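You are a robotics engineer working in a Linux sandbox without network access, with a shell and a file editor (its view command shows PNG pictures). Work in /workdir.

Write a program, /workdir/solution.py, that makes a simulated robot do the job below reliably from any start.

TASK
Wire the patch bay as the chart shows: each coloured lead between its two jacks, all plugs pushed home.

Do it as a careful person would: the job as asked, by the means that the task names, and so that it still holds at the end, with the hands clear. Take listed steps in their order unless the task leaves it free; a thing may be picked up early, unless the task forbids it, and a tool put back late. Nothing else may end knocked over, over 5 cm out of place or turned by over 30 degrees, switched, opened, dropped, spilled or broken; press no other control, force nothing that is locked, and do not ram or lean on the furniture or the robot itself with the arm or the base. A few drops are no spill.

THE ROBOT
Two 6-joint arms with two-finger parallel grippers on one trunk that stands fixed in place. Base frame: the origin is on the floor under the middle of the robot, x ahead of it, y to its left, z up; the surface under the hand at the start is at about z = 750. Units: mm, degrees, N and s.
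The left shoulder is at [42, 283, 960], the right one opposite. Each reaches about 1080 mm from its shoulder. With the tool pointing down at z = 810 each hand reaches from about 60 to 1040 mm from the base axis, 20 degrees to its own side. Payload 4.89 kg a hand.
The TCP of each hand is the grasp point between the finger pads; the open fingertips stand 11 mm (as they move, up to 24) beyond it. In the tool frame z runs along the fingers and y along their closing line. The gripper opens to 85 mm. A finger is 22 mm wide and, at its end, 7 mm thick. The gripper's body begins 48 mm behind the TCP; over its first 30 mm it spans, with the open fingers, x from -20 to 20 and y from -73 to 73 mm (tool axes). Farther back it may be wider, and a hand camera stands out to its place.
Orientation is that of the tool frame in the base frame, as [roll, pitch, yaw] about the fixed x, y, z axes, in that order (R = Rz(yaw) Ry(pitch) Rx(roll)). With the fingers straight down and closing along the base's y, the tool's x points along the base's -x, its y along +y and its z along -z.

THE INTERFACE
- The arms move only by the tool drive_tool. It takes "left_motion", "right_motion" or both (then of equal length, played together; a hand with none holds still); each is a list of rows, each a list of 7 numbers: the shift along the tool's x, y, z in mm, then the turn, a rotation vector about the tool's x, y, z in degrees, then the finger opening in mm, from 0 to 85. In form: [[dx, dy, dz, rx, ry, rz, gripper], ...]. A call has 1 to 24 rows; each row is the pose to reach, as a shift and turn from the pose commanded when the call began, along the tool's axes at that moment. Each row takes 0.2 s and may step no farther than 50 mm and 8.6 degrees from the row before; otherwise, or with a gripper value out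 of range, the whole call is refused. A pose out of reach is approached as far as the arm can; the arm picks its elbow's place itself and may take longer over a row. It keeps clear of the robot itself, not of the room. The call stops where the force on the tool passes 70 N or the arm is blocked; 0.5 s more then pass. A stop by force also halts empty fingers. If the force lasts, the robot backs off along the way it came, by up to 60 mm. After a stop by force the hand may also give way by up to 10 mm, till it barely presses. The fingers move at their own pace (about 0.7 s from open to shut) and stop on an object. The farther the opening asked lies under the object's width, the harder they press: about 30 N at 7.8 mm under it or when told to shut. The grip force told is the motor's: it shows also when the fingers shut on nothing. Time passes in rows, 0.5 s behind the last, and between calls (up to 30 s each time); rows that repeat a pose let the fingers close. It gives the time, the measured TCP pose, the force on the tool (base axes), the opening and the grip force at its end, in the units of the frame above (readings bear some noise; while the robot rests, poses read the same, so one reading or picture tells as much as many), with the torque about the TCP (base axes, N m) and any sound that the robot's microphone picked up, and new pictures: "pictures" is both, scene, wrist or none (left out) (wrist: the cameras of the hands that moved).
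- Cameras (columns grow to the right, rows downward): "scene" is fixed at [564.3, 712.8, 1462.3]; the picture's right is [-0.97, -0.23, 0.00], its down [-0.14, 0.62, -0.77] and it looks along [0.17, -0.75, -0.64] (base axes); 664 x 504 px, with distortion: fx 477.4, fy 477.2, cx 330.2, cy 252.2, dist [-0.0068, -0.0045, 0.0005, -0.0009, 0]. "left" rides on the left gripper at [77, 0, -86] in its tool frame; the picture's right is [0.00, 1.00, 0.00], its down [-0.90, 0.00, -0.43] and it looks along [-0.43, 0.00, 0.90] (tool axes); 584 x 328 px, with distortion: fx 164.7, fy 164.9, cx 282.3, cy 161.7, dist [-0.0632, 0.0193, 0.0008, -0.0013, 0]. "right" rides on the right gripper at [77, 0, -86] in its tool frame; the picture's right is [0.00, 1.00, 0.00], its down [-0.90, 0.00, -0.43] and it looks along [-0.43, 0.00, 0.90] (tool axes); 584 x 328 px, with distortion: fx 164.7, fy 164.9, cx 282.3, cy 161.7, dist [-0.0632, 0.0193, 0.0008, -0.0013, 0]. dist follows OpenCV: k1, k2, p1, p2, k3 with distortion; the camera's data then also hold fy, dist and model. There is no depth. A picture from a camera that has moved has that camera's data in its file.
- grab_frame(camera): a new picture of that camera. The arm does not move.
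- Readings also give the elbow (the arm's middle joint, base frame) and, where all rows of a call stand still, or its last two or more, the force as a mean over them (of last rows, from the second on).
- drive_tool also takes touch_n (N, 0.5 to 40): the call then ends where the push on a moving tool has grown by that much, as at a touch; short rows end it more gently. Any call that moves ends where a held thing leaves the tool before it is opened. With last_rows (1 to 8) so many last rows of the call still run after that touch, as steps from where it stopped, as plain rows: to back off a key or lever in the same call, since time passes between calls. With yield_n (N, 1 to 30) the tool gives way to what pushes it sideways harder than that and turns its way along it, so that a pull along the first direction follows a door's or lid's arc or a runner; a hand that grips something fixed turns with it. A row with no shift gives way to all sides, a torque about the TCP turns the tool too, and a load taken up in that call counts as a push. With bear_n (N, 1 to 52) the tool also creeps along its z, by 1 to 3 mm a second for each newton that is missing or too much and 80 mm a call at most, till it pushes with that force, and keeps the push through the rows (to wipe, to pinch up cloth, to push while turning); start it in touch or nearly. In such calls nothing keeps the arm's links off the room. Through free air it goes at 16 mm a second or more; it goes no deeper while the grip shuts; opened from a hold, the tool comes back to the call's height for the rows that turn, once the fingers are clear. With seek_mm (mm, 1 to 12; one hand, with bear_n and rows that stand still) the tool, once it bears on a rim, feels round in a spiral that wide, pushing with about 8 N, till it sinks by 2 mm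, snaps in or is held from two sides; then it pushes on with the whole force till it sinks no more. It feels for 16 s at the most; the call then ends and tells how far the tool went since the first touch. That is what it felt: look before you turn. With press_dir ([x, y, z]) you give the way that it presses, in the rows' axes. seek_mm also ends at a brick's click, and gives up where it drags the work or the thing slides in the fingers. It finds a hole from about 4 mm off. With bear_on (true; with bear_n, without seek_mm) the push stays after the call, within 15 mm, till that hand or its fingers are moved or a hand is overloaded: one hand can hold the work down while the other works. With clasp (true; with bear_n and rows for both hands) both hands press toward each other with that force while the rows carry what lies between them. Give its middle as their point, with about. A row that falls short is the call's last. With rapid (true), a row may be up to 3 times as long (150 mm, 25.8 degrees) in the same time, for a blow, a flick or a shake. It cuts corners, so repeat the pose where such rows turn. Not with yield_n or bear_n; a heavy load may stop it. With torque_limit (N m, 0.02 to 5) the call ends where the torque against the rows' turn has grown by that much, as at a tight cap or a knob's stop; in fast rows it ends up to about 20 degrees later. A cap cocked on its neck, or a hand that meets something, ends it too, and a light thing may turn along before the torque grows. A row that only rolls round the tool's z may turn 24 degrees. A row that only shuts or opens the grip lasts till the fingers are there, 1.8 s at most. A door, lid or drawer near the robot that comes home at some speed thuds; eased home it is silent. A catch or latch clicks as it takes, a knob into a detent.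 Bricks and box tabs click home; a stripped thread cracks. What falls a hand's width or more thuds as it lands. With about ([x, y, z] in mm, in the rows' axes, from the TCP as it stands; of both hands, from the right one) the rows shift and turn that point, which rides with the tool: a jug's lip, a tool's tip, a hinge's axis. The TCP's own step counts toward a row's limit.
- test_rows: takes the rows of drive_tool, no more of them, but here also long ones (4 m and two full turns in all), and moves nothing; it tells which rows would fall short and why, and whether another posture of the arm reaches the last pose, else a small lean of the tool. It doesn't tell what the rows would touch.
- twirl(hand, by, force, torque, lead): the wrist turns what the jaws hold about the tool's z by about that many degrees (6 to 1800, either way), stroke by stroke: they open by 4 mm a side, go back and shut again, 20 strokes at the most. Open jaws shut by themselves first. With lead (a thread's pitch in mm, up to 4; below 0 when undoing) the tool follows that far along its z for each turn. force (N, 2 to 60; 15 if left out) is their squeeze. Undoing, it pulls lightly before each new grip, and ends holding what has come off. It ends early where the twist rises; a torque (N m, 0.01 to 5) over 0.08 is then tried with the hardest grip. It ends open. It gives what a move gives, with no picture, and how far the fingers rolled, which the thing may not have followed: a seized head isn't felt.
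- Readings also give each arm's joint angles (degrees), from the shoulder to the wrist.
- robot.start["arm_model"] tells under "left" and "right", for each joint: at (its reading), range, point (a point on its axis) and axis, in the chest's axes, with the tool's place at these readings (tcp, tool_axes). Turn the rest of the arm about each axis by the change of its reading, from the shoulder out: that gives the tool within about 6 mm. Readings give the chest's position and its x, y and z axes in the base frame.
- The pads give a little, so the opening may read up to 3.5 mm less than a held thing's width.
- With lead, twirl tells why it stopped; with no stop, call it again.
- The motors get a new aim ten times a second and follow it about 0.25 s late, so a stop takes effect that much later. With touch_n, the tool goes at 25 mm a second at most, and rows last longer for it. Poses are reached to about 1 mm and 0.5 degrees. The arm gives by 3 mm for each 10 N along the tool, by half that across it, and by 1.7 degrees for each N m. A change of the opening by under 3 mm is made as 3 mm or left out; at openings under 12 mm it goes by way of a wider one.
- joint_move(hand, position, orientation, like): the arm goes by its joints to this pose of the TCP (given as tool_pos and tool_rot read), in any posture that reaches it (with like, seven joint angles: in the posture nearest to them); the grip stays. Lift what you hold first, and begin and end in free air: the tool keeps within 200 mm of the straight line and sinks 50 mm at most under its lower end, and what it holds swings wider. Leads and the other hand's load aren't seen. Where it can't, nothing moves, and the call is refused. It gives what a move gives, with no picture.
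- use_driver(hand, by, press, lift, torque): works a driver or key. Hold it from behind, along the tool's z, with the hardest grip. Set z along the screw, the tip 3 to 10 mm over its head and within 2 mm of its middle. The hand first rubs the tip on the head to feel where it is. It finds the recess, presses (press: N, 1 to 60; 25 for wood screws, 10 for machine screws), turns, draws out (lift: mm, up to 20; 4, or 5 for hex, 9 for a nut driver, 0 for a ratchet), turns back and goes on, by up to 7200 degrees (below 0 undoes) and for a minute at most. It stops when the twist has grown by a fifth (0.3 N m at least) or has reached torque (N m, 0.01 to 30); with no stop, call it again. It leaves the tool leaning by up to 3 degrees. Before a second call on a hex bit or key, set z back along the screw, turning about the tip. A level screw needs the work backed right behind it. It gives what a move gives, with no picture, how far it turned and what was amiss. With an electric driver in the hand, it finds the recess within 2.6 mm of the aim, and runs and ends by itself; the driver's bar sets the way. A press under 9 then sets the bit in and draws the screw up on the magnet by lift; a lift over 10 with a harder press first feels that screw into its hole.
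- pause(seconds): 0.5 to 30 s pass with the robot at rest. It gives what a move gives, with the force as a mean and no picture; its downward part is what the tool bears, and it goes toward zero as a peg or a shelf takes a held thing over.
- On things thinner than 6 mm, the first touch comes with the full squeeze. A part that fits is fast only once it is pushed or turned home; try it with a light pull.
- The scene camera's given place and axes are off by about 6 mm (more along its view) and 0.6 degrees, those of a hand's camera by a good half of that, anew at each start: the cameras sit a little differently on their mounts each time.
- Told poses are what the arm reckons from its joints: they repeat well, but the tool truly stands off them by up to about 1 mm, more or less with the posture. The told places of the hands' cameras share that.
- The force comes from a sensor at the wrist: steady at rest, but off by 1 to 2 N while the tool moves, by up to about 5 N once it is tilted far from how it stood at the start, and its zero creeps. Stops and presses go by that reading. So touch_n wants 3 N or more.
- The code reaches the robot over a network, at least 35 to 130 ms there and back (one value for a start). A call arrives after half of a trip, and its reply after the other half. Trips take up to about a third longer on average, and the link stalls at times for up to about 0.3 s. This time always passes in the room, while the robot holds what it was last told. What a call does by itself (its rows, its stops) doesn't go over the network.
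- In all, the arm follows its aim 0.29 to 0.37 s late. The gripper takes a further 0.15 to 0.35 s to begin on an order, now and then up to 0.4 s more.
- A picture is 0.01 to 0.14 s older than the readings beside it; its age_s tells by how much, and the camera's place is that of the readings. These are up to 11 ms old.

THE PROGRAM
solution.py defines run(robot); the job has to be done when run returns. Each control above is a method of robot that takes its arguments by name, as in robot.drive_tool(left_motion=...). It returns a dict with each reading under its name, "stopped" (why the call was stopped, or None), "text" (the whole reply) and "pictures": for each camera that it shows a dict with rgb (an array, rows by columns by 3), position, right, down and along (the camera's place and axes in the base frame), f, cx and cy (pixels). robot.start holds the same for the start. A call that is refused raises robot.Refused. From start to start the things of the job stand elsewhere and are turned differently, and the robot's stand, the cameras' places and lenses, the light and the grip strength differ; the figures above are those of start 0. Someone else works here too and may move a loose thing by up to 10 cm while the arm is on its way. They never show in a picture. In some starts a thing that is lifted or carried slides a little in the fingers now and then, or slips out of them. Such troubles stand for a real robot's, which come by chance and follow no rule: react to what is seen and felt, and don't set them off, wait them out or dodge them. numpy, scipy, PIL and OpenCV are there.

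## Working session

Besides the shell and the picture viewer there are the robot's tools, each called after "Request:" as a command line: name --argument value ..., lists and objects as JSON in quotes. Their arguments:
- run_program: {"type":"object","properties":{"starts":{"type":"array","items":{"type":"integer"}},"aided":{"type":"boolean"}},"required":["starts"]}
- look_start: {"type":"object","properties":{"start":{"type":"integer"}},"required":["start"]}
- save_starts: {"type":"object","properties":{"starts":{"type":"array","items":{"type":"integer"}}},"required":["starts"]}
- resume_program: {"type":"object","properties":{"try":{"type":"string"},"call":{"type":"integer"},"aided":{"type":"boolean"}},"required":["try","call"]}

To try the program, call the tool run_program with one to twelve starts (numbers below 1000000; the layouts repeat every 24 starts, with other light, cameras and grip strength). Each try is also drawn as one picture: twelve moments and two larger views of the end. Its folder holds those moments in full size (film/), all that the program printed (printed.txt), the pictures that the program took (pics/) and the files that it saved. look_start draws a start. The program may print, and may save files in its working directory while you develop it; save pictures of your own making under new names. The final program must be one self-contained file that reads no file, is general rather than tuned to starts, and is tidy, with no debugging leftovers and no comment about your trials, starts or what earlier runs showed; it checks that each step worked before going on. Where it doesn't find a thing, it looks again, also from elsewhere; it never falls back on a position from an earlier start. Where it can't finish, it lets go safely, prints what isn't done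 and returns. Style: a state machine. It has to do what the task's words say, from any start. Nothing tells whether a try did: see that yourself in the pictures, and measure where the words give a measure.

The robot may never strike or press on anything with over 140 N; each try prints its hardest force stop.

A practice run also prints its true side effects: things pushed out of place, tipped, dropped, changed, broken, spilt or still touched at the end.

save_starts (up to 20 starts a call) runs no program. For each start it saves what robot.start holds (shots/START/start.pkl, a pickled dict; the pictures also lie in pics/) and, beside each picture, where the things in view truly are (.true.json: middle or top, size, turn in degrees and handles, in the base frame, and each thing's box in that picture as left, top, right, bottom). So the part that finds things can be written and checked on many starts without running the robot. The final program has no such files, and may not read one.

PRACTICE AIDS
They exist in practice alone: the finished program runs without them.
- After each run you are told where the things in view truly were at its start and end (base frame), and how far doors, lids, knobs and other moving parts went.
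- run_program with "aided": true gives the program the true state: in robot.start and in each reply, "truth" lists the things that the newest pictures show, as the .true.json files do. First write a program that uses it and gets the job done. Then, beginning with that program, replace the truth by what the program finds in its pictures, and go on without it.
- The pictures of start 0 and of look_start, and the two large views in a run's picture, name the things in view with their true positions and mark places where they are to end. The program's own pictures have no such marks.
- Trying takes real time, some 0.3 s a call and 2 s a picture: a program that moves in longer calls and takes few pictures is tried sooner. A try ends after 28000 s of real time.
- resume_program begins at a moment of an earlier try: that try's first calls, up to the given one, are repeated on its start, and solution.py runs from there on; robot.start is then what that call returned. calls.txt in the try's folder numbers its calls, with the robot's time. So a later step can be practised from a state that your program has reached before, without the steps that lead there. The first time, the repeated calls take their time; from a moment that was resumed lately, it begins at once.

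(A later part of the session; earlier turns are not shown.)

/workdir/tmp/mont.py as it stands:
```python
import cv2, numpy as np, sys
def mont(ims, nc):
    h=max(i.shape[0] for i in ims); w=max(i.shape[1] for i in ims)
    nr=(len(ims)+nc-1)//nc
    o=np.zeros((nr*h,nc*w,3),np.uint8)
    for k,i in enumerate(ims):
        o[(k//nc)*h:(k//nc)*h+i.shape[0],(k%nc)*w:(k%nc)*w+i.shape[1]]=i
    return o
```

```bash
cd /workdir && cat parts/g_space.py parts/f_arm.py
```

```text
# ------------------------------------------------------------ room to move in

BLOCKED = 1000.0


def penalty(gap, berth, limit=0.0):
    """Nothing for a gap that exceeds the limit by the berth, BLOCKED and more for one under the limit."""
    return 6.0 * ramp(gap, limit + berth, limit) ** 2 + (gap < limit) * (BLOCKED + 10.0 * (limit - gap))


class Clutter:
    """Beads that the hand must not touch, beads of cords that give way, and zones to stay out of."""

    def __init__(self, rigid, soft, zones=None):
        self.rigid, self.soft = np.concatenate([NO_BEADS, *rigid]), np.concatenate([NO_BEADS, *soft])
        self.strict, self.zones = zones is not None, zones or []
        self.tree = cKDTree(np.concatenate([self.rigid[:, :3], self.soft[:, :3], [[0.0, 0.0, -1e4]]]))

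    def plus(self, rigid=(), soft=()):
        return Clutter([self.rigid, *rigid], [self.soft, *soft])

    def distance(self, points, most):
        return np.minimum(self.tree.query(points, distance_upper_bound=most)[0], most)


@dataclasses.dataclass(frozen=True)
class Outlook:
    """Where a camera may stand, how far apart its views should be and how high in the picture the thing should show.

    The camera may be asked to keep to one side of the thing, and out of line with its twin."""
    distances: tuple
    elevations: tuple
    apart: float = 65.0
    raised: float = 18.0
    side: np.ndarray = None
    twin: np.ndarray = None


class Space:
    """Everything that the arms must keep clear of, and what it costs to come near it."""

    def __init__(self, arms, table):
        self.arms, self.table = arms, table
        self.bay = self.chart = None
        self.lying = {}
        self.seated = {}
        self.loose = {}
        self.sags = {}
        self.chance = np.random.default_rng(0)

    def jacks_of(self, colour):
        return [jack for jack, holder in self.seated.items() if holder == colour]

    def ends(self, colour):
        """The two plugs of a lead that has one or both of them home."""
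        plugs = [seated_plug(self.bay, jack) for jack in self.jacks_of(colour)]
        return plugs if len(plugs) == 2 else [plugs[0], self.loose[colour]]

    def cord(self, colour):
        return self.sags.get(colour, Sag()).beads(arch(*self.ends(colour)))

    def wired(self, colour, jack):
        """This space as it would be with a lead's loose plug home."""
        space = copy.copy(self)
        space.seated, space.sags = {**self.seated, jack: colour}, {**self.sags, colour: Sag()}
        return space

    def spans(self):
        """The two ends on the panel of each lead that is wired."""
        ends = ([self.bay.jack(jack) for jack in self.jacks_of(colour)] for colour in dict.fromkeys(self.seated.values()))
        return [pair for pair in ends if len(pair) == 2]

    def under_chart(self, colour):
        """Whether a lying lead's cord runs out of sight at the chart's foot."""
        lead = self.lying[colour]
        return len(lead.plugs) == 2 and 0 < len(lead.cord) < 18 and self.chart.box().distance(lead.cord[:, :3]).min() < 20.0

    def fixtures(self):
        """The bay and the chart; until they are found, a block over the middle of the table stands in for them."""
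        if self.bay is None or self.chart is None:
            table = self.table
            return [table.block((table.front + 120, table.back), (table.right + 200, table.left - 200), (0.0, 280.0))]
        return [self.bay.box(), self.chart.box(12.0)]

    def clutter(self, without=None, strict=False):
        """The leads. Strictly, a zone round each standing one is closed, since the hand could hook its cord."""
        rigid = [lead.beads for colour, lead in self.lying.items() if colour != without]
        soft, zones = [], []
        for colour in sorted(set(self.seated.values()) - {without}):
            plugs, cord = self.ends(colour), self.cord(colour)
            rigid += [own[own[:, 2] > PANEL_Z] if k < len(self.jacks_of(colour)) else own
                      for k, own in enumerate(plug.beads() for plug in plugs)]
            soft += [cord, beads(np.linspace(cord[:11:2, :3], cord[:-12:-2, :3], 5)[1:-1], 0.0)]
            feet = flat([plug.at(TIP) for plug in plugs] + list(cord[5::4, :3]))
            axes = frame(UP, feet[1] - feet[0] + 1e-3)
            low, high, doubt = (feet @ axes).min(0), (feet @ axes).max(0), 24.0 if plugs[1].score else 55.0
            zones.append(Box(axes @ (low + high) / 2 + UP * (PANEL_Z + ARCH_HEIGHT / 2), axes, (high - low) / 2 + [doubt, doubt, ARCH_HEIGHT / 2]))
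        return Clutter(rigid, soft, zones if strict else None)

    def cost(self, arm, p, R, opening, clutter, berth=6.0, load=None):
        """The cost of each tool pose; `load` gives the balls that a carried lead fills at such poses."""
        shape = np.broadcast_shapes(p.shape[:-1], R.shape[:-2])
        p, R = np.broadcast_to(p, shape + (3,)).reshape(-1, 3), np.broadcast_to(R, shape + (3, 3)).reshape(-1, 3, 3)
        _, room, joints = arm.kinematics.solve(p, R)
        cost = 2.0 * ramp(room, 15.0, 0.0) ** 2 + (room < 0) * (BLOCKED - 10.0 * room)
        boxes = self.table.surroundings()[1:] + self.fixtures() + clutter.zones
        reachable = np.flatnonzero(room >= 0)
        for k in range(0, len(reachable), 500):
            part = reachable[k:k + 500]
            cost[part] += (self._arm_cost(arm, p[part], R[part], joints[part], clutter, boxes)
                           + self._hand_cost(p[part], R[part], hand_shape(opening), clutter, boxes, berth))
            if load is not None:
                cost[part] += self._load_cost(*load(p[part], R[part]), clutter, boxes)
        return cost.reshape(shape)

    def _arm_cost(self, arm, p, R, joints, clutter, boxes):
        balls, radii = link_balls(arm_links(arm.kinematics.base, joints, p, R))
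        gap = (np.min([box.distance(balls) for box in boxes] + [balls[..., 2] - TABLE_Z], axis=0) - radii).min(1)
        hand = np.stack([p - 20 * R[..., 2], p - 90 * R[..., 2], p + R @ (CAMERA_AT - [10, 0, 10])], 1)
        own = segment_distance(hand, joints[:, None, 0], joints[:, None, 1]).min(1) - 100.0
        other = next(a for a in self.arms if a is not arm)
        apart = other.waiting.query(np.concatenate([balls[:, 5:], hand], 1), distance_upper_bound=190.0)[0].min(1) - 125.0
        leads = (clutter.distance(balls[:, -13:], 90.0) - radii[-13:]).min(1)
        return penalty(np.min([gap, own, apart], axis=0), 22.0, 6.0) + 2 * ramp(leads, 30.0, 0.0) + 10 * ramp(leads, 5.0, -20.0)

    def _hand_cost(self, p, R, shape, clutter, boxes, berth):
        corners = p[:, None] + shape.corners @ R.transpose(0, 2, 1)
        cost = penalty(corners[..., 2].min(1) - TABLE_Z, max(berth - 6.0, 0.01))
        middle = p - 55 * R[..., 2]
        gap = np.full(len(p), FAR)
        for box in boxes:
            near = box.distance(middle) < 135 + berth
            gap[near] = np.minimum(gap[near], box.distance(corners[near]).min(1, initial=FAR))

        def gaps(things):
            inside = np.all((things[:, :3] > middle.min(0) - 170) & (things[:, :3] < middle.max(0) + 170), axis=1)
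            local = (things[inside, :3] - p[:, None]).astype(np.float32) @ R.astype(np.float32)
            return shape.distance(local) - things[inside, 3], things[inside, 3], local

        rims = beads(np.concatenate([box.rim(10.0) for box in self.fixtures()] + [box.rim(20.0) for box in clutter.zones]), 0.0)
        cost += penalty(np.minimum(gap, gaps(rims)[0].min(1, initial=FAR)), berth, 0.5)
        cost += penalty(gaps(clutter.rigid)[0].min(1, initial=FAR), 2.0 + berth, -1.0)
        soft, radii, local = gaps(clutter.soft)
        cost += 8.0 * np.sum(shape.between_fingers(local) & (radii > 0), axis=1)
        cost += 12.0 * ramp(np.where(radii > 0, soft + radii, FAR).min(1, initial=FAR), 3.0, -4.0)
        return cost + (np.maximum(berth - soft, 0.0) / (2.0 + 1.5 * radii + berth)).sum(1)

    def _load_cost(self, balls, radii, clutter, boxes):
        dragging = ramp((balls[..., 2] - radii).min(1), TABLE_Z + 10.0, TABLE_Z - 30.0) * (3.0 if clutter.strict else 0.3)
        balls = np.maximum(balls, [-np.inf, -np.inf, TABLE_Z])
        gap = (np.min([box.distance(balls) for box in boxes], axis=0) - radii).min(1)
        leads = (clutter.distance(balls, 90.0) - radii).min(1)
        return (np.minimum(penalty(gap, 25.0, -8.0), np.inf if clutter.strict else 4.0) + 2.0 * ramp(leads, 12.0, -15.0)
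                + dragging + 1.5 * ramp(self.table.margin(balls).min(1), 70.0, -30.0) ** 2)

    def viewpoint(self, arm, points, outlook, taken=()):
        """A pose from which the hand camera shows the points, unlike the views taken: (cost, place, axes)."""
        clutter = self.clutter(strict=True)
        points = points[spread_out(points, np.linalg.norm(points - points.mean(0), axis=1), np.ptp(points, axis=0).max() / 4, 12)]
        target = points.mean(0)
        around = np.array([heading(azimuth) * np.cos(np.radians(elevation)) + UP * np.sin(np.radians(elevation))
                           for azimuth in np.arange(0.0, 360.0, 20.0) for elevation in outlook.elevations])
        eyes = target + np.concatenate([around * distance for distance in outlook.distances])
        sight = unit(target - eyes)
        R = frame(sight, UP)[:, None] @ spin(UP * np.arange(0.0, 360.0, 45.0)[:, None]) @ spin([0.0, CAMERA_TILT - outlook.raised, 0.0])
        p = eyes[:, None] - R @ CAMERA_AT

        local = ((points - p[..., None, :]) @ R - CAMERA_AT) @ CAMERA_AXES
        x, y = np.abs(local[..., 0] / local[..., 2]), local[..., 1] / local[..., 2]
        framed = (x < 1.3) & (y > -0.88) & (y < np.minimum(0.8, 0.55 * np.maximum(x - 0.2, 0.0)))
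        ways = unit(eyes[:, None] - points)
        before = points[:, None] + ways[:, :, None] * np.arange(16.0, 130.0, 6.0)[:, None]
        behind = points[:, None] - ways[:, :, None] * np.arange(0.0, 240.0, 15.0)[:, None]
        hidden = 0.7 * ramp(clutter.distance(before, 20.0).min(-1), 14.0, 6.0)
        if self.bay is not None and self.chart is not None:
            on_chart = (self.chart.box(5.0).distance(behind) < 0) & (behind[..., 2] > TABLE_Z)
            hidden = np.max([hidden, on_chart.any(-1), *((box.distance(before) < 0).any(-1) for box in self.fixtures())], axis=0)
        cost = 10.0 * (1 - framed * (1 - hidden[:, None])).mean(-1) + 4.0 * np.log(np.linalg.norm(eyes - target, axis=1) / 100)[:, None]
        cost += np.abs(arm.kinematics.solve(p, R)[0] - arm.q).max(-1) / 90
        if outlook.side is not None:
            cost += 6.0 * ramp(angle_between(-flat(sight), outlook.side), 45.0, 100.0)[:, None]
        if outlook.twin is not None:
            cost += 3.0 * ramp(np.linalg.norm(np.cross(sight, outlook.twin - target), axis=1), 36.0, 18.0)[:, None]
        for view in taken:
            place, axes = view.pose()
            apart = angle_between(sight, target - place)
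            cost += 7.0 * ramp(np.minimum(apart, 180 - apart), outlook.apart, 5.0)[:, None] ** 2
            cost += ramp(angle_between(R[..., 1], axes[:, 0]), 90.0, 0.0)
        cost += self.cost(arm, p, R, OPEN, clutter, 18.0)
        best = np.unravel_index(np.argmin(cost), cost.shape)
        return cost[best], p[best], R[best]

    def rest_pose(self, arm):
        """Drawn back with the fingers down, as far from the middle of the table as the room allows."""
        middle = self.table.point(self.table.front + 200, (self.table.left + self.table.right) / 2)
        ahead = heading(bearing(middle - arm.kinematics.base) + np.arange(-75.0, 76.0, 5.0))
        p = flat(arm.kinematics.base) + 400 * ahead + UP * 1130.0
        R = frame(-UP, -ahead)
        cost = self.cost(arm, p, R, WIDE, self.clutter(strict=True), 30.0) - np.linalg.norm(p - middle, axis=1) / 100
        cost += 5.0 * ramp(np.abs(bearing(ahead)), 35.0, 55.0)
        return p[np.argmin(cost)], R[np.argmin(cost)]

    def mark(self, view, looker=None):
        """Notes which pixels of a view show an arm, the chart or the bay."""
        directions = sphere(30)
        for arm in self.arms:
            if arm is not looker:
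                for a, b, radius, _ in arm.links + [(arm.p, arm.p - 150 * arm.R[:, 2], 45.0, 0)]:
                    body = np.linspace(a, b, 5)[:, None] + radius * directions
                    view.clear *= 1 - view.cover(body.reshape(-1, 3))
        if self.chart is not None:
            view.on_chart = view.cover(self.chart.box(4.0).rim(10.0))
        if self.bay is not None:
            top = self.bay.box().rim(10.0)
            view.on_bay = view.cover(np.concatenate([top, top - UP * BAY_HEIGHT]), 1)
        return view


class Route:
    """A way through free air. Only its first and last stretch, straight out and in, may pass close to standing leads.

    If there is no such way, a daring one is taken, whose first and last stretch may lead anywhere.
    A hand with a load never rolls, since that would wind the lead round the fingers."""
    STEP, TURN_STEP, STEP_COST, STOP_COST = 18.0, 6.0, 0.06, 0.4

    def __init__(self, space, arm, p, R, load):
        self.space, self.arm, self.load, self.kinematics = space, arm, load, arm.kinematics
        self.lenient, self.strict = space.clutter(), space.clutter(strict=True)
        self.nodes, self.exits, self.priced = [arm.q, self.kinematics.solve(p, R)[0]], set(), {}
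        self.path, self.daring = [0, 1], False
        if self.leg(0, 1).max() > 0.3:
            self.add_exits()
            self.path = self.explore((1.0, 1.6, 2.2, 1.3))
        if not self.path:
            self.daring = True
            self.path = self.explore((0.5, 1.0, 1.6))
        if not self.path:
            raise Setback("no free way was found")
        note("    route", "DARING" * self.daring, arm.name, self.path, [(self.leg(i, j).sum().round(1), self.leg(i, j).max().round(1)) for i, j in itertools.pairwise(self.path)])  #D

    def price(self, places, axes, clutter):
        return self.space.cost(self.arm, places, axes, self.arm.span, clutter, 16.0, self.load)

    def posed(self, q, i, j, share):
        """The poses at these joint readings; with a load, tilted so far from the tilt at one node to that at another."""
        places, axes = self.kinematics.pose(q)
        if self.load:
            first, last = self.kinematics.pose(np.array([self.nodes[i], self.nodes[j]]))[1][:, 2]
            axes = swing(turned(axes, first + (last - first) * share), UP) @ axes
        return places, axes

    def sweep(self, i, j, step, turn_step):
        a, b, share = self.nodes[i], self.nodes[j], np.linspace(0, 1, 61)
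        places, axes = self.posed(np.linspace(a, b, 61), i, j, share[:, None])
        turns = np.degrees(np.linalg.norm(np.diff(axes, axis=0), axis=(1, 2)) / np.sqrt(2))
        run = np.r_[0.0, np.cumsum(np.maximum(np.linalg.norm(np.diff(places, axis=0), axis=1) / step, turns / turn_step))]
        share = np.interp(np.linspace(0, run[-1], int(run[-1]) + 2)[1:], run, share)[:, None]
        return self.posed(a + (b - a) * share, i, j, share)

    def leg(self, i, j):
        """The costs along a leg. An arm that stands too close to something may draw back from it."""
        places, axes = self.sweep(i, j, self.STEP, self.TURN_STEP)
        cost = self.price(places, axes, self.lenient if (i, j) in self.exits else self.strict)
        if i == 0 and (i, j) in self.exits:
            excused = self.price(self.arm.p, self.arm.R, self.lenient)
            cost = np.where((cost >= BLOCKED) & (cost < excused + 15.0) & (np.arange(len(cost)) < 5), cost % BLOCKED / 20 + 6.0, cost)
        jumps = np.abs(np.diff(np.r_[[self.nodes[i]], self.kinematics.solve(places, axes)[0]], axis=0)).max(1)
        return cost + self.STEP_COST + BLOCKED * (jumps > 40.0)

    def add_free(self, places, axes, count):
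        tries = self.kinematics.solve(places, axes)[0]
        detour = sum(np.abs(tries - end).max(1) for end in self.nodes[:2])
        merit = -self.price(places, axes, self.strict) - detour / 80
        free, first = merit > -BLOCKED, len(self.nodes)
        self.nodes += list(tries[free][spread_out(places[free], merit[free], 55.0, count)])
        return range(first, len(self.nodes))

    def add_exits(self):
        for end in (0, 1):
            place, axes = self.kinematics.pose(self.nodes[end])
            ways = [-flat(axes[:, 2]), self.space.table.axes[:, 1]]
            shifted = np.array([place + UP * up + way * out for up in (0, 50, 110, 190, 260) for out in (0, 70, 150, 240)
                                for way in ways[:1 + (out > 0 and up > 0)]][1:])
            nodes = self.add_free(shifted, np.broadcast_to(axes, (len(shifted), 3, 3)), 9)
            self.exits |= {(node, 1) if end else (0, node) for node in nodes}

    def add_stopovers(self, spread):
        chance, (a, b) = self.space.chance, self.nodes[:2]
        share = np.clip(chance.uniform(-0.3, 1.3, (200, 1)), 0.0, 1.0)
        tries = a + (b - a) * share + spread * chance.uniform([-20, -45, -20, -25, -15, -30], [20, 0, 45, 25, 15, 30], (200, 6))
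        self.add_free(*self.posed(tries, 0, 1, np.clip(share + chance.uniform(-0.5, 0.5, (200, 1)), 0.0, 1.0)), 14)

    def explore(self, spreads):
        for spread in spreads:
            self.add_stopovers(spread)
            if self.daring:
                self.exits = {leg for node in range(2, len(self.nodes)) for leg in ((0, node), (node, 1), (0, 1))}
                self.priced = {leg: cost for leg, cost in self.priced.items() if cost < BLOCKED}
            path = self.search()
            if path:
                return path
        return None

    def search(self):
        """The cheapest path, if there is one. Each leg is priced only once it lies on the path that looks best."""
        places, axes = self.kinematics.pose(np.array(self.nodes))
        own = self.price(places, axes, self.strict)
        turns = np.degrees(np.linalg.norm(axes[:, None] - axes, axis=(2, 3)) / np.sqrt(2))
        steps = np.maximum(np.linalg.norm(places[:, None] - places, axis=2) / self.STEP, turns / self.TURN_STEP)
        weights = self.STOP_COST + 1.5 * self.STEP_COST * steps + 0.5 * own[:, None] + own + BLOCKED * (own[:, None] >= BLOCKED)
        fresh = sorted(self.exits)
        while True:
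            self.priced.update({leg: self.STOP_COST + self.leg(*leg).sum() for leg in fresh if leg not in self.priced})
            for leg, weight in self.priced.items():
                weights[leg] = weight
            total, before = csgraph.dijkstra(weights, indices=0, return_predecessors=True)
            if total[1] >= BLOCKED:
                return None
            path = [1]
            while path[0] != 0:
                path.insert(0, int(before[path[0]]))
            fresh = [leg for leg in itertools.pairwise(path) if leg not in self.priced]
            if not fresh:
                return path

    def poses(self, pace):
        legs = [self.sweep(i, j, 40.0 * pace, 7.4 * pace) for i, j in itertools.pairwise(self.path)]
        return map(np.concatenate, zip(*legs))


# ----------------------------------------------------------------------- arms

WIDE, OPEN, NARROW, SHUT = 85.0, 28.0, 20.0, 0.0
TUG_N = 4.0


def straight(p0, R0, p1, R1, step=20.0, turn_step=6.0):
    """Poses along a straight line, without the first."""
    turn = spin_of(R0.T @ R1)
    n = int(max(1, np.ceil(np.linalg.norm(p1 - p0) / step), np.ceil(np.linalg.norm(turn) / turn_step)))
    t = np.arange(1, n + 1)[:, None] / n
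    return p0 + (p1 - p0) * t, R0 @ spin(turn * t)


class Arm:
    """One arm: its latest readings, its moves and its camera."""

    def __init__(self, robot, name):
        self.robot, self.name = robot, name
        self.kinematics = Kinematics(robot.start, name)
        self.camera = Camera(name, robot.start["pictures"][name])
        self.sounds = []
        self.read(robot.start)
        self.opening = min(WIDE, self.width)
        self.parked, self.tether = False, None
        self.stand_by()

    def read(self, reply):
        self.p = np.array(reply[self.name + "_tool_pos"], float)
        self.R = Rotation.from_euler("xyz", reply[self.name + "_tool_rot"], degrees=True).as_matrix()
        self.force = np.array(reply[self.name + "_ft_force"], float)
        self.width = float(reply[self.name + "_gripper_width"])
        self.sounds += [line for line in reply.get("text", "").splitlines() if line.startswith("heard")]
        self.q, _, joints = self.kinematics.solve(self.p, self.R)
        self.links = arm_links(self.kinematics.base, joints, self.p, self.R)
        self.reply = reply  #D

    def stand_by(self):
        """Notes the room that the arm takes up here, where it waits whenever the other one works."""
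        hand = [self.p, self.p - 80 * self.R[:, 2], self.p + self.R @ CAMERA_AT]
        self.waiting = cKDTree(np.concatenate([link_balls(self.links)[0], hand]))

    @property
    def span(self):
        """The opening of the hand's shape to reckon with."""
        return next(width for width in (14.0, NARROW, OPEN, WIDE) if width > min(self.width, WIDE) - 3.0)

    def heard(self, sound):
        return any(sound in line for line in self.sounds)

    def forget(self, sound):
        """Tells how often a sound was heard since it was last forgotten."""
        count = sum(sound in line for line in self.sounds)
        self.sounds = [line for line in self.sounds if sound not in line]
        return count

    def drive(self, rows, **options):
        """Plays the rows; gives the reason if the arm was stopped."""
        try:
            reply = self.robot.drive_tool(**{self.name + "_motion": rows}, pictures="none", **options)
        except self.robot.Refused as refusal:
            raise Setback(f"a move was refused: {refusal}") from refusal
        self.parked = False
        before = len(self.sounds)  #D
        self.read(reply)
        if len(self.sounds) > before: note("    sound", self.sounds[before:])  #D
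        return reply["stopped"]

    def row(self, shift, turn):
        """A row for a shift and a turn given in base axes."""
        return [*map(float, self.R.T @ shift), *map(float, self.R.T @ turn), float(self.opening)]

    def follow(self, places, axes, **options):
        """Goes through the poses; gives the reason if the arm was stopped."""
        poses = list(zip(places, axes))
        while poses:
            poses = list(zip(*straight(self.p, self.R, *poses[0], 45.0, 8.0))) + poses[1:]
            batch, poses = poses[:24], poses[24:]
            stopped = self.drive([self.row(p - self.p, spin_of(R @ self.R.T)) for p, R in batch], **options)
            if stopped:
                return stopped
            if np.linalg.norm(self.p - batch[-1][0]) > 20:
                return "the arm fell short"
        return None

    def move(self, places, axes, **options):
        stopped = self.follow(places, axes, **options)
        if stopped:
            raise Setback(stopped)

    def line(self, p, R=None, step=15.0, **options):
        self.move(*straight(self.p, self.R, p, self.R if R is None else R, step), **options)

    def creep(self, places, axes, limit):
        """Goes slowly through the poses, and gives up where something resists with the given force."""
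        poses = list(zip(places, axes))
        for _ in range(3):
            before = self.force
            stopped = self.follow(*zip(*poses), touch_n=limit)
            if not stopped:
                return
            note("    creep stop", stopped[:90], (self.force - before).round(1), self.p.round())  #D
            if "force" not in stopped:
                break
            nearest = np.argmin([np.linalg.norm(p - self.p) + 2 * np.linalg.norm(spin_of(R @ self.R.T)) for p, R in poses])
            poses = poses[nearest:]
        raise Setback(stopped)

    def feel_along(self, places, axes, undo=False):
        """Goes slowly through the poses. If a cord holds the hand back, it retraces its way: till that is slack, or all of it."""
        places, axes, reached = np.r_[[self.p], places], np.r_[[self.R], axes], 0
        for _ in range(4):
            stopped = self.follow(places[reached:], axes[reached:], touch_n=TUG_N)
            if not stopped:
                return
            if "force" not in stopped:
                raise Setback(stopped)
            gaps = np.linalg.norm(places - self.p, axis=1) + 2 * np.linalg.norm(spin_of(axes @ self.R.T), axis=1)
            pull, last = self.force, np.argmin(gaps)
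            reached = max(last - 4, 0)
            self.move(places[reached:last + 1][::-1], axes[reached:last + 1][::-1])
            note("    tug", stopped[:120], pull.round(1), self.force.round(1), self.p.round(), last)  #D
            if np.linalg.norm(pull - self.force) > 0.5 * TUG_N:
                break
        if undo:
            self.follow(places[reached::-1], axes[reached::-1], touch_n=TUG_N)
        raise Snag("a cord holds the hand back")

    def settle(self, p, R):
        """Takes out what is left between the measured pose and the wanted one."""
        for _ in range(2):
            if np.linalg.norm(self.p - p) < 0.5 and np.linalg.norm(spin_of(self.R.T @ R)) < 0.5:
                return
            self.line(p, R)

    def wait(self, seconds):
        self.read(self.robot.pause(seconds=seconds))

    def grip(self, opening):
        if opening != self.opening:
            self.opening = opening
            self.drive([self.row(np.zeros(3), np.zeros(3))] * 3)
```

```bash
cd /workdir && cat parts/a_base.py parts/b_hand.py; cat build.py; cat tmp/x_abort.py
```

```text
"""Wire the patch bay as its chart shows."""
import collections
import contextlib
import copy
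import dataclasses
import functools
import itertools

import cv2
import numpy as np
from scipy import ndimage, optimize, sparse
from scipy.sparse import csgraph
from scipy.spatial import ConvexHull, cKDTree
from scipy.spatial.transform import Rotation

# ---------------------------------------------------------------- parts (mm)

UP = np.array([0.0, 0.0, 1.0])
TABLE_Z = 750.0
BAY_HEIGHT, BAY_HALF = 52.0, np.array([178.0, 68.0])
COLUMNS, PITCH, ROW_GAP = 8, 40.0, 64.0
OUT, IN = 0, 1
JACKS = list(itertools.product((OUT, IN), range(COLUMNS)))
BARREL_R, BARREL_HALF, SHAFT, CONE = 7.0, 16.0, 30.0, 12.0
TIP = BARREL_HALF + SHAFT
CORD_R, CORD_LENGTH = 2.5, 248.0
LEG, LEG_GAP, ARCH_HEIGHT = 146.0, 40.0, 170.0
PANEL_Z = TABLE_Z + BAY_HEIGHT
CHART_WIDTH, CHART_LENGTH, CHART_LEAN = 420.0, 300.0, 30.0
CHART_PITCH, CHART_ROWS = 43.8, (221.0, 152.0)
CAMERA_AT = np.array([77.0, 0.0, -86.0])
CAMERA_TILT = 25.4
FAR = 99.0


class Setback(Exception):
    """A step did not work; the lead is looked at afresh."""


class Snag(Setback):
    """A cord holds the hand back."""


# ------------------------------------------------------------------ geometry

def unit(v):
    v = np.asarray(v, float)
    return v / np.maximum(np.linalg.norm(v, axis=-1, keepdims=True), 1e-12)


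def dot(a, b):
    return np.sum(a * b, axis=-1)


def flat(v):
    return np.asarray(v, float) * [1.0, 1.0, 0.0]


def heading(degrees):
    a = np.radians(degrees)
    return np.stack([np.cos(a), np.sin(a), np.zeros_like(a)], -1)


def bearing(v):
    return np.degrees(np.arctan2(v[..., 1], v[..., 0]))


def wrap(degrees, low=-180.0):
    return (degrees - low) % 360.0 + low


def angle_between(a, b):
    return np.degrees(np.arccos(np.clip(dot(unit(a), unit(b)), -1.0, 1.0)))


def spin(vector_degrees):
    return Rotation.from_rotvec(vector_degrees, degrees=True).as_matrix()


def spin_of(matrix):
    return Rotation.from_matrix(matrix).as_rotvec(degrees=True)


def swing(a, b):
    """The least rotation that turns one direction into another."""
    return spin(unit(np.cross(a, b)) * angle_between(a, b)[..., None])


def frame(z, x):
    """Axes (as columns) with the given z and an x as near as possible to the given one."""
    z, x = np.broadcast_arrays(unit(z), np.asarray(x, float))
    x = unit(x - z * dot(x, z)[..., None])
    return np.stack([x, np.cross(z, x), z], -1)


def segment_distance(points, a, b):
    d = b - a
    t = np.clip(dot(points - a, d) / np.maximum(dot(d, d), 1e-9), 0.0, 1.0)
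    return np.linalg.norm(points - a - t[..., None] * d, axis=-1)


def turned(R, vectors):
    return np.einsum("...ij,...j->...i", R, vectors)


def ramp(v, low, high):
    return np.clip((v - low) / (high - low), 0.0, 1.0)


class Box:
    def __init__(self, centre, axes, half):
        self.centre, self.axes, self.half = np.asarray(centre, float), axes, np.asarray(half, float)

    def distance(self, points):
        q = np.abs((points - self.centre) @ self.axes) - self.half
        beyond = np.maximum(q, 0.0)
        deepest = np.maximum(np.maximum(q[..., 0], q[..., 1]), q[..., 2])
        return np.sqrt(np.einsum("...i,...i->...", beyond, beyond)) + np.minimum(deepest, 0.0)

    def rim(self, spacing):
        """Points round the edge of the face that the box's third axis points to."""
        corners = self.half * np.array([[-1, -1, 1], [1, -1, 1], [1, 1, 1], [-1, 1, 1], [-1, -1, 1]])
        sides = [np.linspace(a, b, int(np.linalg.norm(b - a) / spacing), endpoint=False)
                 for a, b in zip(corners, corners[1:])]
        return self.centre + np.concatenate(sides) @ self.axes.T


# ---------------------------------------------------------------- kinematics

class Kinematics:
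    """Closed-form kinematics of one arm with its elbow up, from the robot's own arm model."""

    def __init__(self, start, hand):
        model = start["arm_model"][hand]
        chest = np.array(start["chest axes"], float).T
        origin = np.array(start["chest position"], float)
        self.used = [i for i, axis in enumerate(model["axis"]) if np.linalg.norm(axis) > 0.5]
        self.at = np.array(model["at"], float)[self.used]
        self.limits = np.array(model["range"], float)[self.used]
        point = np.array(model["point"], float)[self.used] @ chest.T + origin
        axis = unit(np.array(model["axis"], float)[self.used] @ chest.T)
        tcp = chest @ model["tcp"] + origin
        tool = chest @ np.array(model["tool_axes"], float).T
        self.base = point[0]
        pitch = unit(flat(axis[1]))
        ahead = np.cross(pitch, UP)
        self.upper = np.hypot((point[2] - point[1]) @ ahead, point[2][2] - point[1][2])
        self.fore = np.hypot((point[3] - point[2]) @ ahead, point[3][2] - point[2][2])
        self.hand_length = abs((tcp - point[4]) @ tool[:, 2])
        wrist = tcp - self.hand_length * tool[:, 2]
        self.offset = (wrist - self.base) @ pitch
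        self.wrist_link = np.linalg.norm(wrist - point[4])
        self.link_sign = np.sign(np.cross(tool[:, 2], pitch) @ (wrist - point[4]))
        self.signs = np.sign([axis[0] @ UP, axis[1] @ pitch, axis[2] @ pitch, axis[3] @ pitch,
                              axis[4] @ np.cross(pitch, tool[:, 2]), axis[5] @ tool[:, 2]])
        self.zero = self._angles(tcp, tool)[0]

    def _angles(self, p, R):
        """Geometric joint angles, spare reach and the places of elbow, both wrist knuckles and wrist."""
        z = R[..., 2]
        wrist = p - self.hand_length * z
        w = wrist - self.base
        span = np.maximum(np.hypot(w[..., 0], w[..., 1]), abs(self.offset) + 1.0)
        swing = bearing(w) - np.degrees(np.arcsin(self.offset / span))
        ahead = heading(swing)
        pitch = np.cross(UP, ahead)
        link = unit(np.cross(z, pitch)) * self.link_sign
        knuckle = wrist - self.wrist_link * link
        r, h = dot(knuckle - self.base, ahead), knuckle[..., 2] - self.base[2]
        d = np.hypot(r, h)
        bend = np.arccos(np.clip((d * d - self.upper ** 2 - self.fore ** 2)
                                 / (2 * self.upper * self.fore), -1.0, 1.0))
        lift = np.arctan2(r, h) - np.arctan2(self.fore * np.sin(bend), self.upper + self.fore * np.cos(bend))
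        nod = np.arctan2(dot(link, ahead), link[..., 2]) - lift - bend
        roll = np.degrees(np.arctan2(dot(R[..., 0], np.cross(z, link)), dot(R[..., 0], link)))
        angles = np.stack([swing, np.degrees(lift), np.degrees(bend), np.degrees(nod),
                           angle_between(z, pitch), roll], -1)
        elbow = self.base + self.upper * (np.sin(lift)[..., None] * ahead + np.cos(lift)[..., None] * UP)
        joints = np.stack([elbow, knuckle - self.offset * pitch, knuckle, wrist], -2)
        return angles, self.upper + self.fore - d, joints

    def solve(self, p, R):
        """Joint readings, the room left to the nearest limit (below 0: out of reach) and joint places."""
        angles, spare, joints = self._angles(np.asarray(p, float), R)
        q = wrap(self.at + self.signs * (angles - self.zero), self.limits.mean(1) - 180.0)
        room = np.minimum(q - self.limits[:, 0], self.limits[:, 1] - q).min(-1) - 2.0
        upright = np.minimum(angles[..., 4], 180.0 - angles[..., 4]) - 18.0
        return q, np.minimum(np.minimum(room, upright), spare - 6.0), joints

    def pose(self, q):
        """TCP and tool axes at the given joint readings."""
        swing, lift, bend, nod, side, roll = np.moveaxis(self.zero + self.signs * (q - self.at), -1, 0)
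        ahead = heading(swing)
        pitch = np.cross(UP, ahead)

        def leaning(degrees):
            a = np.radians(degrees)[..., None]
            return np.sin(a) * ahead + np.cos(a) * UP

        s, r = np.radians(side)[..., None], np.radians(roll)[..., None]
        link = leaning(lift + bend + nod)
        z = np.cos(s) * pitch + np.sin(s) * np.cross(pitch, link) * self.link_sign
        p = (self.base + self.upper * leaning(lift) + self.fore * leaning(lift + bend) + self.offset * pitch
             + self.wrist_link * link + self.hand_length * z)
        return p, frame(z, np.cos(r) * link + np.sin(r) * np.cross(z, link))


# ---------------------------------------------------------- shape of the hand

def fingertip_reach(opening):
    """How far the fingertips stand beyond the TCP."""
    return np.sqrt(57.5 ** 2 - (opening / 2 - 5.7) ** 2) - 33.2


def hand_parts(opening):
    """Convex parts of the hand in tool axes, each as eight corners."""
    h, tip = opening / 2, fingertip_reach(opening)
    crank = np.radians(-7.0 + 52.0 * (1 - opening / 85))
    knee = np.array([30.6 + 31.5 * np.cos(crank), -83.5 + 31.5 * np.sin(crank)])

    def slab(x_low, y_low, z_low, x_high, y_high, z_high):
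        return np.array([[sx * x, y, z] for x, ys, z in ((x_low, y_low, z_low), (x_high, y_high, z_high))
                         for sx in (-1, 1) for y in ys])

    finger = [slab(11, (h, h + 8), tip, 11, (h, h + 11), tip - 32),
              slab(11, (h, h + 11), tip - 32, 13.5, (h, h + 31), tip - 47),
              slab(19.5, (h + 1, h + 15), tip - 38, 19.5, (6, 20), -80),
              slab(13.5, (h + 18, h + 32), tip - 47, 12, (knee[0] - 8, knee[0] + 7), knee[1]),
              slab(14, (20, knee[0] + 7), knee[1], 14, (20, 40), -92)]
    palm = [slab(20, (-38, 38), -64, 34, (-38, 38), -82), slab(34, (-38, 38), -82, 38, (-38, 38), -142)]
    return finger + [part * [1, -1, 1] for part in finger] + palm


def camera_body():
    """The hand camera's housing and its stalk, in tool axes."""
    axes = spin([0.0, -CAMERA_TILT, 0.0])
    housing = [CAMERA_AT + axes @ [x, y, z] for z in (3, -28) for x in (-22, 22) for y in (-22, 22)]
    stalk = [[x + dx, y, z] for x, z in ((80, -112), (36, -135)) for dx in (-10, 10) for y in (-10, 10)]
    return [np.array(housing), np.array(stalk, float)]


class HandShape:
    """Distances to the hand in tool axes. The gap between the fingers counts as part of it."""
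    LOW, HIGH, STEP, NEAR = np.array([-80.0, -104.0, -190.0]), np.array([150.0, 104.0, 64.0]), 2.0, 36.0

    def __init__(self, opening):
        gap = [[x, y, z] for x in (-11, 11) for y in (-opening / 2, opening / 2) for z in (fingertip_reach(opening), -64)]
        self.gap = Box([0.0, 0.0, -22.0], np.eye(3), [14.0, opening / 2 + 3.0, 44.0])
        parts = hand_parts(opening) + camera_body()
        self.corners = np.unique(np.concatenate(parts).round(1), axis=0)
        self.field = np.full(self._cell(self.HIGH) + 1, FAR, np.float32)
        for part in parts + [np.array(gap, float)]:
            low = np.maximum(self._cell(part.min(0) - self.NEAR), 1)
            high = np.minimum(self._cell(part.max(0) + self.NEAR), np.array(self.field.shape) - 1)
            x, y, z = (self.LOW[k] + self.STEP * np.arange(low[k], high[k], dtype=np.float32) for k in range(3))
            planes = np.unique(ConvexHull(part).equations.round(4), axis=0)
            faces = functools.reduce(np.maximum, (a * x[:, None, None] + b * y[:, None] + c * z + d for a, b, c, d in planes))
            beyond = [np.maximum(np.maximum(part[:, k].min() - v, v - part[:, k].max()), 0.0) for k, v in enumerate((x, y, z))]
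            bounds = np.sqrt(beyond[0][:, None, None] ** 2 + beyond[1][:, None] ** 2 + beyond[2] ** 2)
            block = self.field[low[0]:high[0], low[1]:high[1], low[2]:high[2]]
            np.minimum(block, np.where(bounds > 0, np.maximum(faces, bounds), faces), out=block)

    def _cell(self, points):
        return np.rint((points - self.LOW) / self.STEP).astype(np.int32)

    def between_fingers(self, points):
        return np.all(np.abs(points - self.gap.centre) < self.gap.half, axis=-1)

    def distance(self, points):
        cell = np.clip(self._cell(points), 0, np.array(self.field.shape, np.int32) - 1)
        return self.field[cell[..., 0], cell[..., 1], cell[..., 2]]


hand_shape = functools.lru_cache(maxsize=None)(HandShape)


def arm_links(base, joints, p, R):
    """The arm's links as (one end, other end, radius, number of balls that fill it)."""
    elbow, outer, inner, wrist = np.moveaxis(joints, -2, 0)
    side, z = unit(inner - outer), R[..., 2]
    return [(base + 138 * side, elbow + 138 * side, 60.0, 5), (elbow, elbow + 160 * side, 62.0, 3),
            (elbow - 15 * side, outer - 20 * side, 50.0, 8), (outer - 30 * side, inner, 48.0, 4),
            (inner + 30 * unit(inner - wrist), wrist, 48.0, 4), (wrist - 30 * z, p - 150 * z, 45.0, 4)]


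def link_balls(links):
    centres = [a + (b - a) * t for a, b, _, count in links for t in np.linspace(0, 1, count)]
    return np.stack(centres, -2), np.concatenate([[radius] * count for _, _, radius, count in links])
import glob,sys,re
parts=[open(f).read() for f in sorted(glob.glob('/workdir/parts/*.py'))]
text=''.join(parts)
if 'final' in sys.argv:
    text=''.join(l for l in text.splitlines(True) if not l.rstrip().endswith('#D'))
else:
    text+=open('/workdir/devhead.py').read()
    for extra in sys.argv[1:]: text+='\n'+open(extra).read()
compile(text,'solution.py','exec')
open('/workdir/solution.py','w').write(text); print(len(text.splitlines()),'lines')
_MAXSET = 9
_RESUME = None
class _P(_pk.Pickler):
    def persistent_id(self, o):
        if o is _D["robot"]: return "robot"
        if isinstance(o, type) and globals().get(o.__name__) is o and o.__module__ == Job.__module__: return o.__name__
        if isinstance(o, type) and o.__name__ == "Job": return "Job"
class _U(_pk.Unpickler):
    def persistent_load(self, k): return _D["robot"] if k == "robot" else globals()[k]
class Job(Job):
    def recover(self):
        if sum(self.setbacks.values()) >= _MAXSET + _D.get("set0", 0):
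            note("ABORT"); self.work.look(); [self.work.look(a) for a in self.arms]
            return None
        return super().recover()
    def choose_lead(self):
        self.views = []
        for a in self.arms: a.reply = None
        try:
            with open(f"d/state_{_D['calls']}.pkl", "wb") as f: _P(f).dump((self, _D["n"]))
        except Exception as e: note("no snapshot", e)
        return super().choose_lead()
def run(robot):
    _D["robot"] = robot
    watch(robot)
    try:
        if _RESUME and robot.start.get("time_s", 0) > 1:
            job, _D["n"] = _U(open(f"/workdir/runs/{_RESUME[0]}/d/state_{_RESUME[1]}.pkl", "rb")).load(); _D["calls"] = _RESUME[1]
            _D["set0"] = sum(job.setbacks.values())
            job.survey = job.choose_lead
            for k, v in vars(_D.get("fresh", object)).items():
                if not k.startswith("_") and not hasattr(job, k): setattr(job, k, v)
        else:
            job = Job(robot)
        job.run()
    except Exception:
        note("CRASH", _tb.format_exc()); print(_tb.format_exc()[-400:])
    note("END real", round(_tm.time() - _D["t0"]))
```

```bash
cd /workdir && cat devhead.py; cat tmp/dev.py | head -80; cat tmp/d5.py; cat tmp/d6.py
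```

```text
import pickle as _pk, time as _tm, os as _os, traceback as _tb
_D = {"t": 0.0, "n": 0, "log": None, "t0": _tm.time(), "calls": 0}
np.set_printoptions(suppress=True, linewidth=200, legacy="1.25") if np.__version__ >= "2" else np.set_printoptions(suppress=True, linewidth=200)
def note(*a):
    if _D["log"] is None: _D["log"] = open("log.txt", "w")
    print(f"[{_D['t']:6.1f} c{_D['calls']} p{_D['n']}]", *a, file=_D["log"], flush=True)
def watch(robot):
    for name in ("drive_tool", "grab_frame", "pause"):
        def wrapped(*a, _f=getattr(robot, name), **k):
            r = _f(*a, **k); _D["t"] = r.get("time_s", _D["t"]); _D["calls"] += 1
            if r.get("stopped") and "touch_n" not in k: note("    STOPPED", r["stopped"])
            return r
        setattr(robot, name, wrapped)
def _truth(truth, col):
    out = []
    for t in truth or []:
        if t["name"] == col + " plug":
            y = np.radians(t["yaw"]); ti = np.radians(t["tilt"])
            a = np.array([np.sin(y) * np.sin(ti), -np.cos(y) * np.sin(ti), -np.cos(ti)])
            out.append((np.array(t["centre"]) - 9 * a, a))
    return out
def against(p, view, colour):
    truth = _truth(getattr(view, "truth", None), colour)
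    if not truth: return "-"
    c, a = min(truth, key=lambda q: np.linalg.norm(q[0] - p.centre)); d = p.centre - c; al = d @ a
    return f"TRUE along {al:.1f} off {(d - al * a).round(1)} ang {angle_between(a, p.axis):.1f}"
def dump(view, reply, arm, space):
    _D["n"] += 1; view.n = _D["n"]; view.truth = reply.get("truth"); _os.makedirs("d", exist_ok=True)
    d = {k: v for k, v in reply["pictures"][view.camera.name].items() if k != "rgb"}
    d.update(truth=view.truth, cam=view.camera.name, mount=view.camera.mount.copy(), gain=view.camera.gain, mat_level=view.camera.mat_level,
             arms={a.name: (a.p, a.R, a.width) for a in space.arms}, seated=dict(space.seated),
             sags={c: (s.bends, s.doubt) for c, s in space.sags.items()}, loose={c: (p.centre, p.axis, p.score) for c, p in space.loose.items()},
             lying={c: (l.cord, [(p.centre, p.axis) for p in l.plugs]) for c, l in space.lying.items()},
             bay=space.bay and (space.bay.centre, space.bay.yaw), chart=space.chart and (space.chart.foot, space.chart.yaw), table=vars(space.table))
    _pk.dump(d, open(f"d/{view.n:03d}.pkl", "wb"))
    cv2.imwrite(f"d/{view.n:03d}.png", reply["pictures"][view.camera.name]["rgb"][..., ::-1])
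def show(views, space):
    for v in views:
        im = np.ascontiguousarray((np.clip(v.rgb, 0, 1) * 255).astype(np.uint8)[..., ::-1])
        px = lambda p: tuple(np.clip(v.project(p), -5000, 5000).round().astype(int).tolist())
        ps = list(space.loose.values())
        for l in space.lying.values():
            for b in l.cord: cv2.circle(im, px(b[:3]), 1, (255, 0, 255), -1)
            ps += l.plugs
        for c in set(space.seated.values()):
            for b in space.cord(c): cv2.circle(im, px(b[:3]), 1, (255, 0, 255), -1)
        for p in ps:
            cv2.line(im, px(p.at(-16.)), px(p.at(16.)), (255, 255, 0), 1); cv2.circle(im, px(p.at(TIP)), 2, (0, 255, 255), 1)
        cv2.imwrite(f"d/o{v.n:03d}.jpg", im)
from dev import *
import re
for d in sorted(glob.glob(f'/workdir/runs/{sys.argv[1]}_start*'),key=lambda d:int(d.split('start')[-1])):
    run=d.split('/')[-1]; first={}; later={}; st=None; pend=None
    for l in open(d+'/log.txt'):
        m=re.match(r'\[ *([\d.]+) c(\d+) p(\d+)\] +(.*)',l)
        if not m: continue
        t=m[4]
        if t.startswith('STATE'):
            if st and st[0]=='check_second' and st[1] not in first and t.split()[1]=='choose_lead': first[st[1]]=int(m[3])+1
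            st=t.split()[1:]
        if t.startswith('second plan'): later.setdefault(st[1],[]).append(round(float(t.split()[2])))
    out=[]
    for c,n in first.items():
        try:
            sp=restore(run,n)
            for a in sp.arms: a.parked=True
            cost=plan_second(sp,c,max(W[c]))[0]
            a,p=sp.ends(c); q=(p.centre-a.centre)@sp.bay.axes
            out.append(f"{c[:2]}({q[0]:.0f},{q[1]:.0f},{q[2]:.0f}) {cost:.0f}>{','.join(map(str,later.get(c,[])))}")
        except Exception as e: out.append(f'{c} {e!r}')
    print(run[4:].replace('start',''),*out,sep=' | ',flush=True)
import glob,re,sys,numpy as np,collections
rows=[]
for run in sys.argv[1:]:
    for d in sorted(glob.glob(f'/workdir/runs/{run}_start*')):
        st=None; pend=None; last=None
        for l in open(d+'/log.txt'):
            m=re.match(r'\[ *([\d.]+) c(\d+) p(\d+)\] +(.*)',l)
            if not m: continue
            t=m[4]
            if t.startswith('STATE'):
                if pend and last and st[0]=='check_second': rows.append(pend+last); pend=None
                last=None; st=t.split()[1:]
            if t.startswith('hanging'): h=[float(x) for x in re.findall(r'-?[\d.]+',t)[:3]]
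            if t.startswith('side'): v=t.split(); pend=[st[1],float(v[1]),float(v[-1]),np.hypot(h[0],h[1]),-h[2]]
            if t.startswith('second [[') and pend and st[1]==pend[0]: last=[float(x) for x in re.findall(r'-?[\d.]+',t)[:3]]
R=np.array([r[1:] for r in rows]); col=np.array([r[0] for r in rows])
pred=(R[:,0]+R[:,1]+180)%360-180; act=np.degrees(np.arctan2(R[:,5],R[:,4])); rad=np.hypot(R[:,4],R[:,5]); up=R[:,6]>14
for c in dict.fromkeys(col):
    k=(col==c)&up; print(c,k.sum(),'pred',pred[k].mean().round(),pred[k].std().round(),'act',act[k].mean().round(),act[k].std().round(),'err sd',(act-pred)[k].std().round(),'rad',rad[k].mean().round(),rad[k].std().round())
for lo,hi in ((0,55),(55,65),(65,75),(75,85),(85,200)):
    k=(R[:,3]>=lo)&(R[:,3]<hi); u=k&up
    print('drop',lo,hi,k.sum(),'fell',(k&~up).sum(),'err',(act-pred)[u].mean().round(),(act-pred)[u].std().round(),'rad',rad[u].mean().round(),rad[u].std().round(),'gap',R[u,2].mean().round())
for lo,hi in ((-180,-145),(-145,-132),(-132,-120),(-120,-110),(-110,-60)):
    k=(pred>=lo)&(pred<hi); u=k&up
    print('pred',lo,hi,k.sum(),'fell',(k&~up).sum(),'act',act[u].mean().round(),act[u].std().round())
print([(c,*r.round().tolist()) for c,r in zip(col[~up],R[~up])])cat: tmp/dev.py: No such file or directory
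```

```bash
cd /workdir && python3 - <<'E'
import glob,re,ast
import numpy as np
rows=[]
for f in sorted(glob.glob('runs/01[789]_start*/log.txt')):
    state=None
    for l in open(f):
        if 'STATE' in l: state=l.split('STATE')[1].split()[0]
        if ' route ' in l:
            m=re.findall(r'\((?:np.float64\()?([\d.]+)\)?, (?:np.float64\()?([\d.]+)\)?\)',l)
            tot=sum(float(a) for a,b in m); mx=max(float(b) for a,b in m)
            rows.append((tot,mx,state,f.split('/')[1],'DARING' in l))
print(len(rows))
t=np.array([r[0] for r in rows]); print(np.percentile(t,[50,90,99,99.9]))
for r in sorted(rows,reverse=True)[:45]: print(round(r[0]),r[1:])
E
```

```text
4684
[ 1.8     4.1    19.4    57.9023]
161 (37.4, 'unplug', '019_start45', False)
86 (25.7, 'choose_lead', '018_start2', False)
70 (7.6, 'move_lead', '019_start41', False)
60 (6.4, 'choose_lead', '018_start5', False)
59 (4.6, 'take_second', '018_start7', False)
57 (4.4, 'bring_first', '018_start19', False)
57 (5.3, 'check_second', '018_start1', False)
57 (20.1, 'take_second', '019_start41', False)
52 (6.6, 'move_lead', '019_start45', False)
47 (9.6, 'choose_lead', '019_start39', False)
46 (5.0, 'move_lead', '019_start40', False)
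46 (6.4, 'choose_lead', '019_start35', False)
42 (10.8, 'choose_lead', '018_start7', False)
40 (3.9, 'choose_lead', '019_start45', False)
38 (4.5, 'choose_lead', '018_start3', False)
38 (3.9, 'bring_first', '018_start5', False)
37 (3.8, 'bring_first', '019_start41', False)
36 (5.4, 'move_lead', '019_start39', False)
34 (3.0, 'bring_first', '018_start2', False)
33 (8.8, 'move_lead', '018_start5', False)
32 (4.5, 'take_second', '019_start38', False)
31 (4.4, 'move_lead', '019_start37', False)
29 (4.4, 'move_lead', '018_start22', False)
29 (25.1, 'take_second', '018_start5', True)
28 (3.1, 'move_lead', '018_start4', False)
28 (1.8, 'move_lead', '018_start12', False)
28 (13.7, 'find_lead', '019_start45', False)
27 (3.1, 'move_lead', '018_start12', False)
27 (5.9, 'move_lead', '019_start45', False)
26 (2.5, 'choose_lead', '018_start5', False)
26 (3.4, 'move_lead', '018_start8', False)
26 (2.7, 'move_lead', '019_start45', False)
25 (4.2, 'find_lead', '019_start35', False)
25 (2.1, 'calibrate', '018_start3', False)
24 (14.1, 'survey', '019_start45', False)
24 (2.3, 'choose_lead', '018_start7', False)
24 (5.0, 'bring_first', '018_start8', False)
24 (3.7, 'take_second', '018_start19', False)
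23 (2.8, 'choose_lead', '018_start23', False)
23 (4.2, 'move_lead', '019_start35', True)
23 (5.5, 'take_second', '018_start2', False)
22 (3.1, 'move_lead', '019_start33', False)
22 (4.0, 'move_lead', '018_start19', False)
21 (4.2, 'move_lead', '019_start34', False)
20 (3.1, 'move_lead', '018_start23', False)
```

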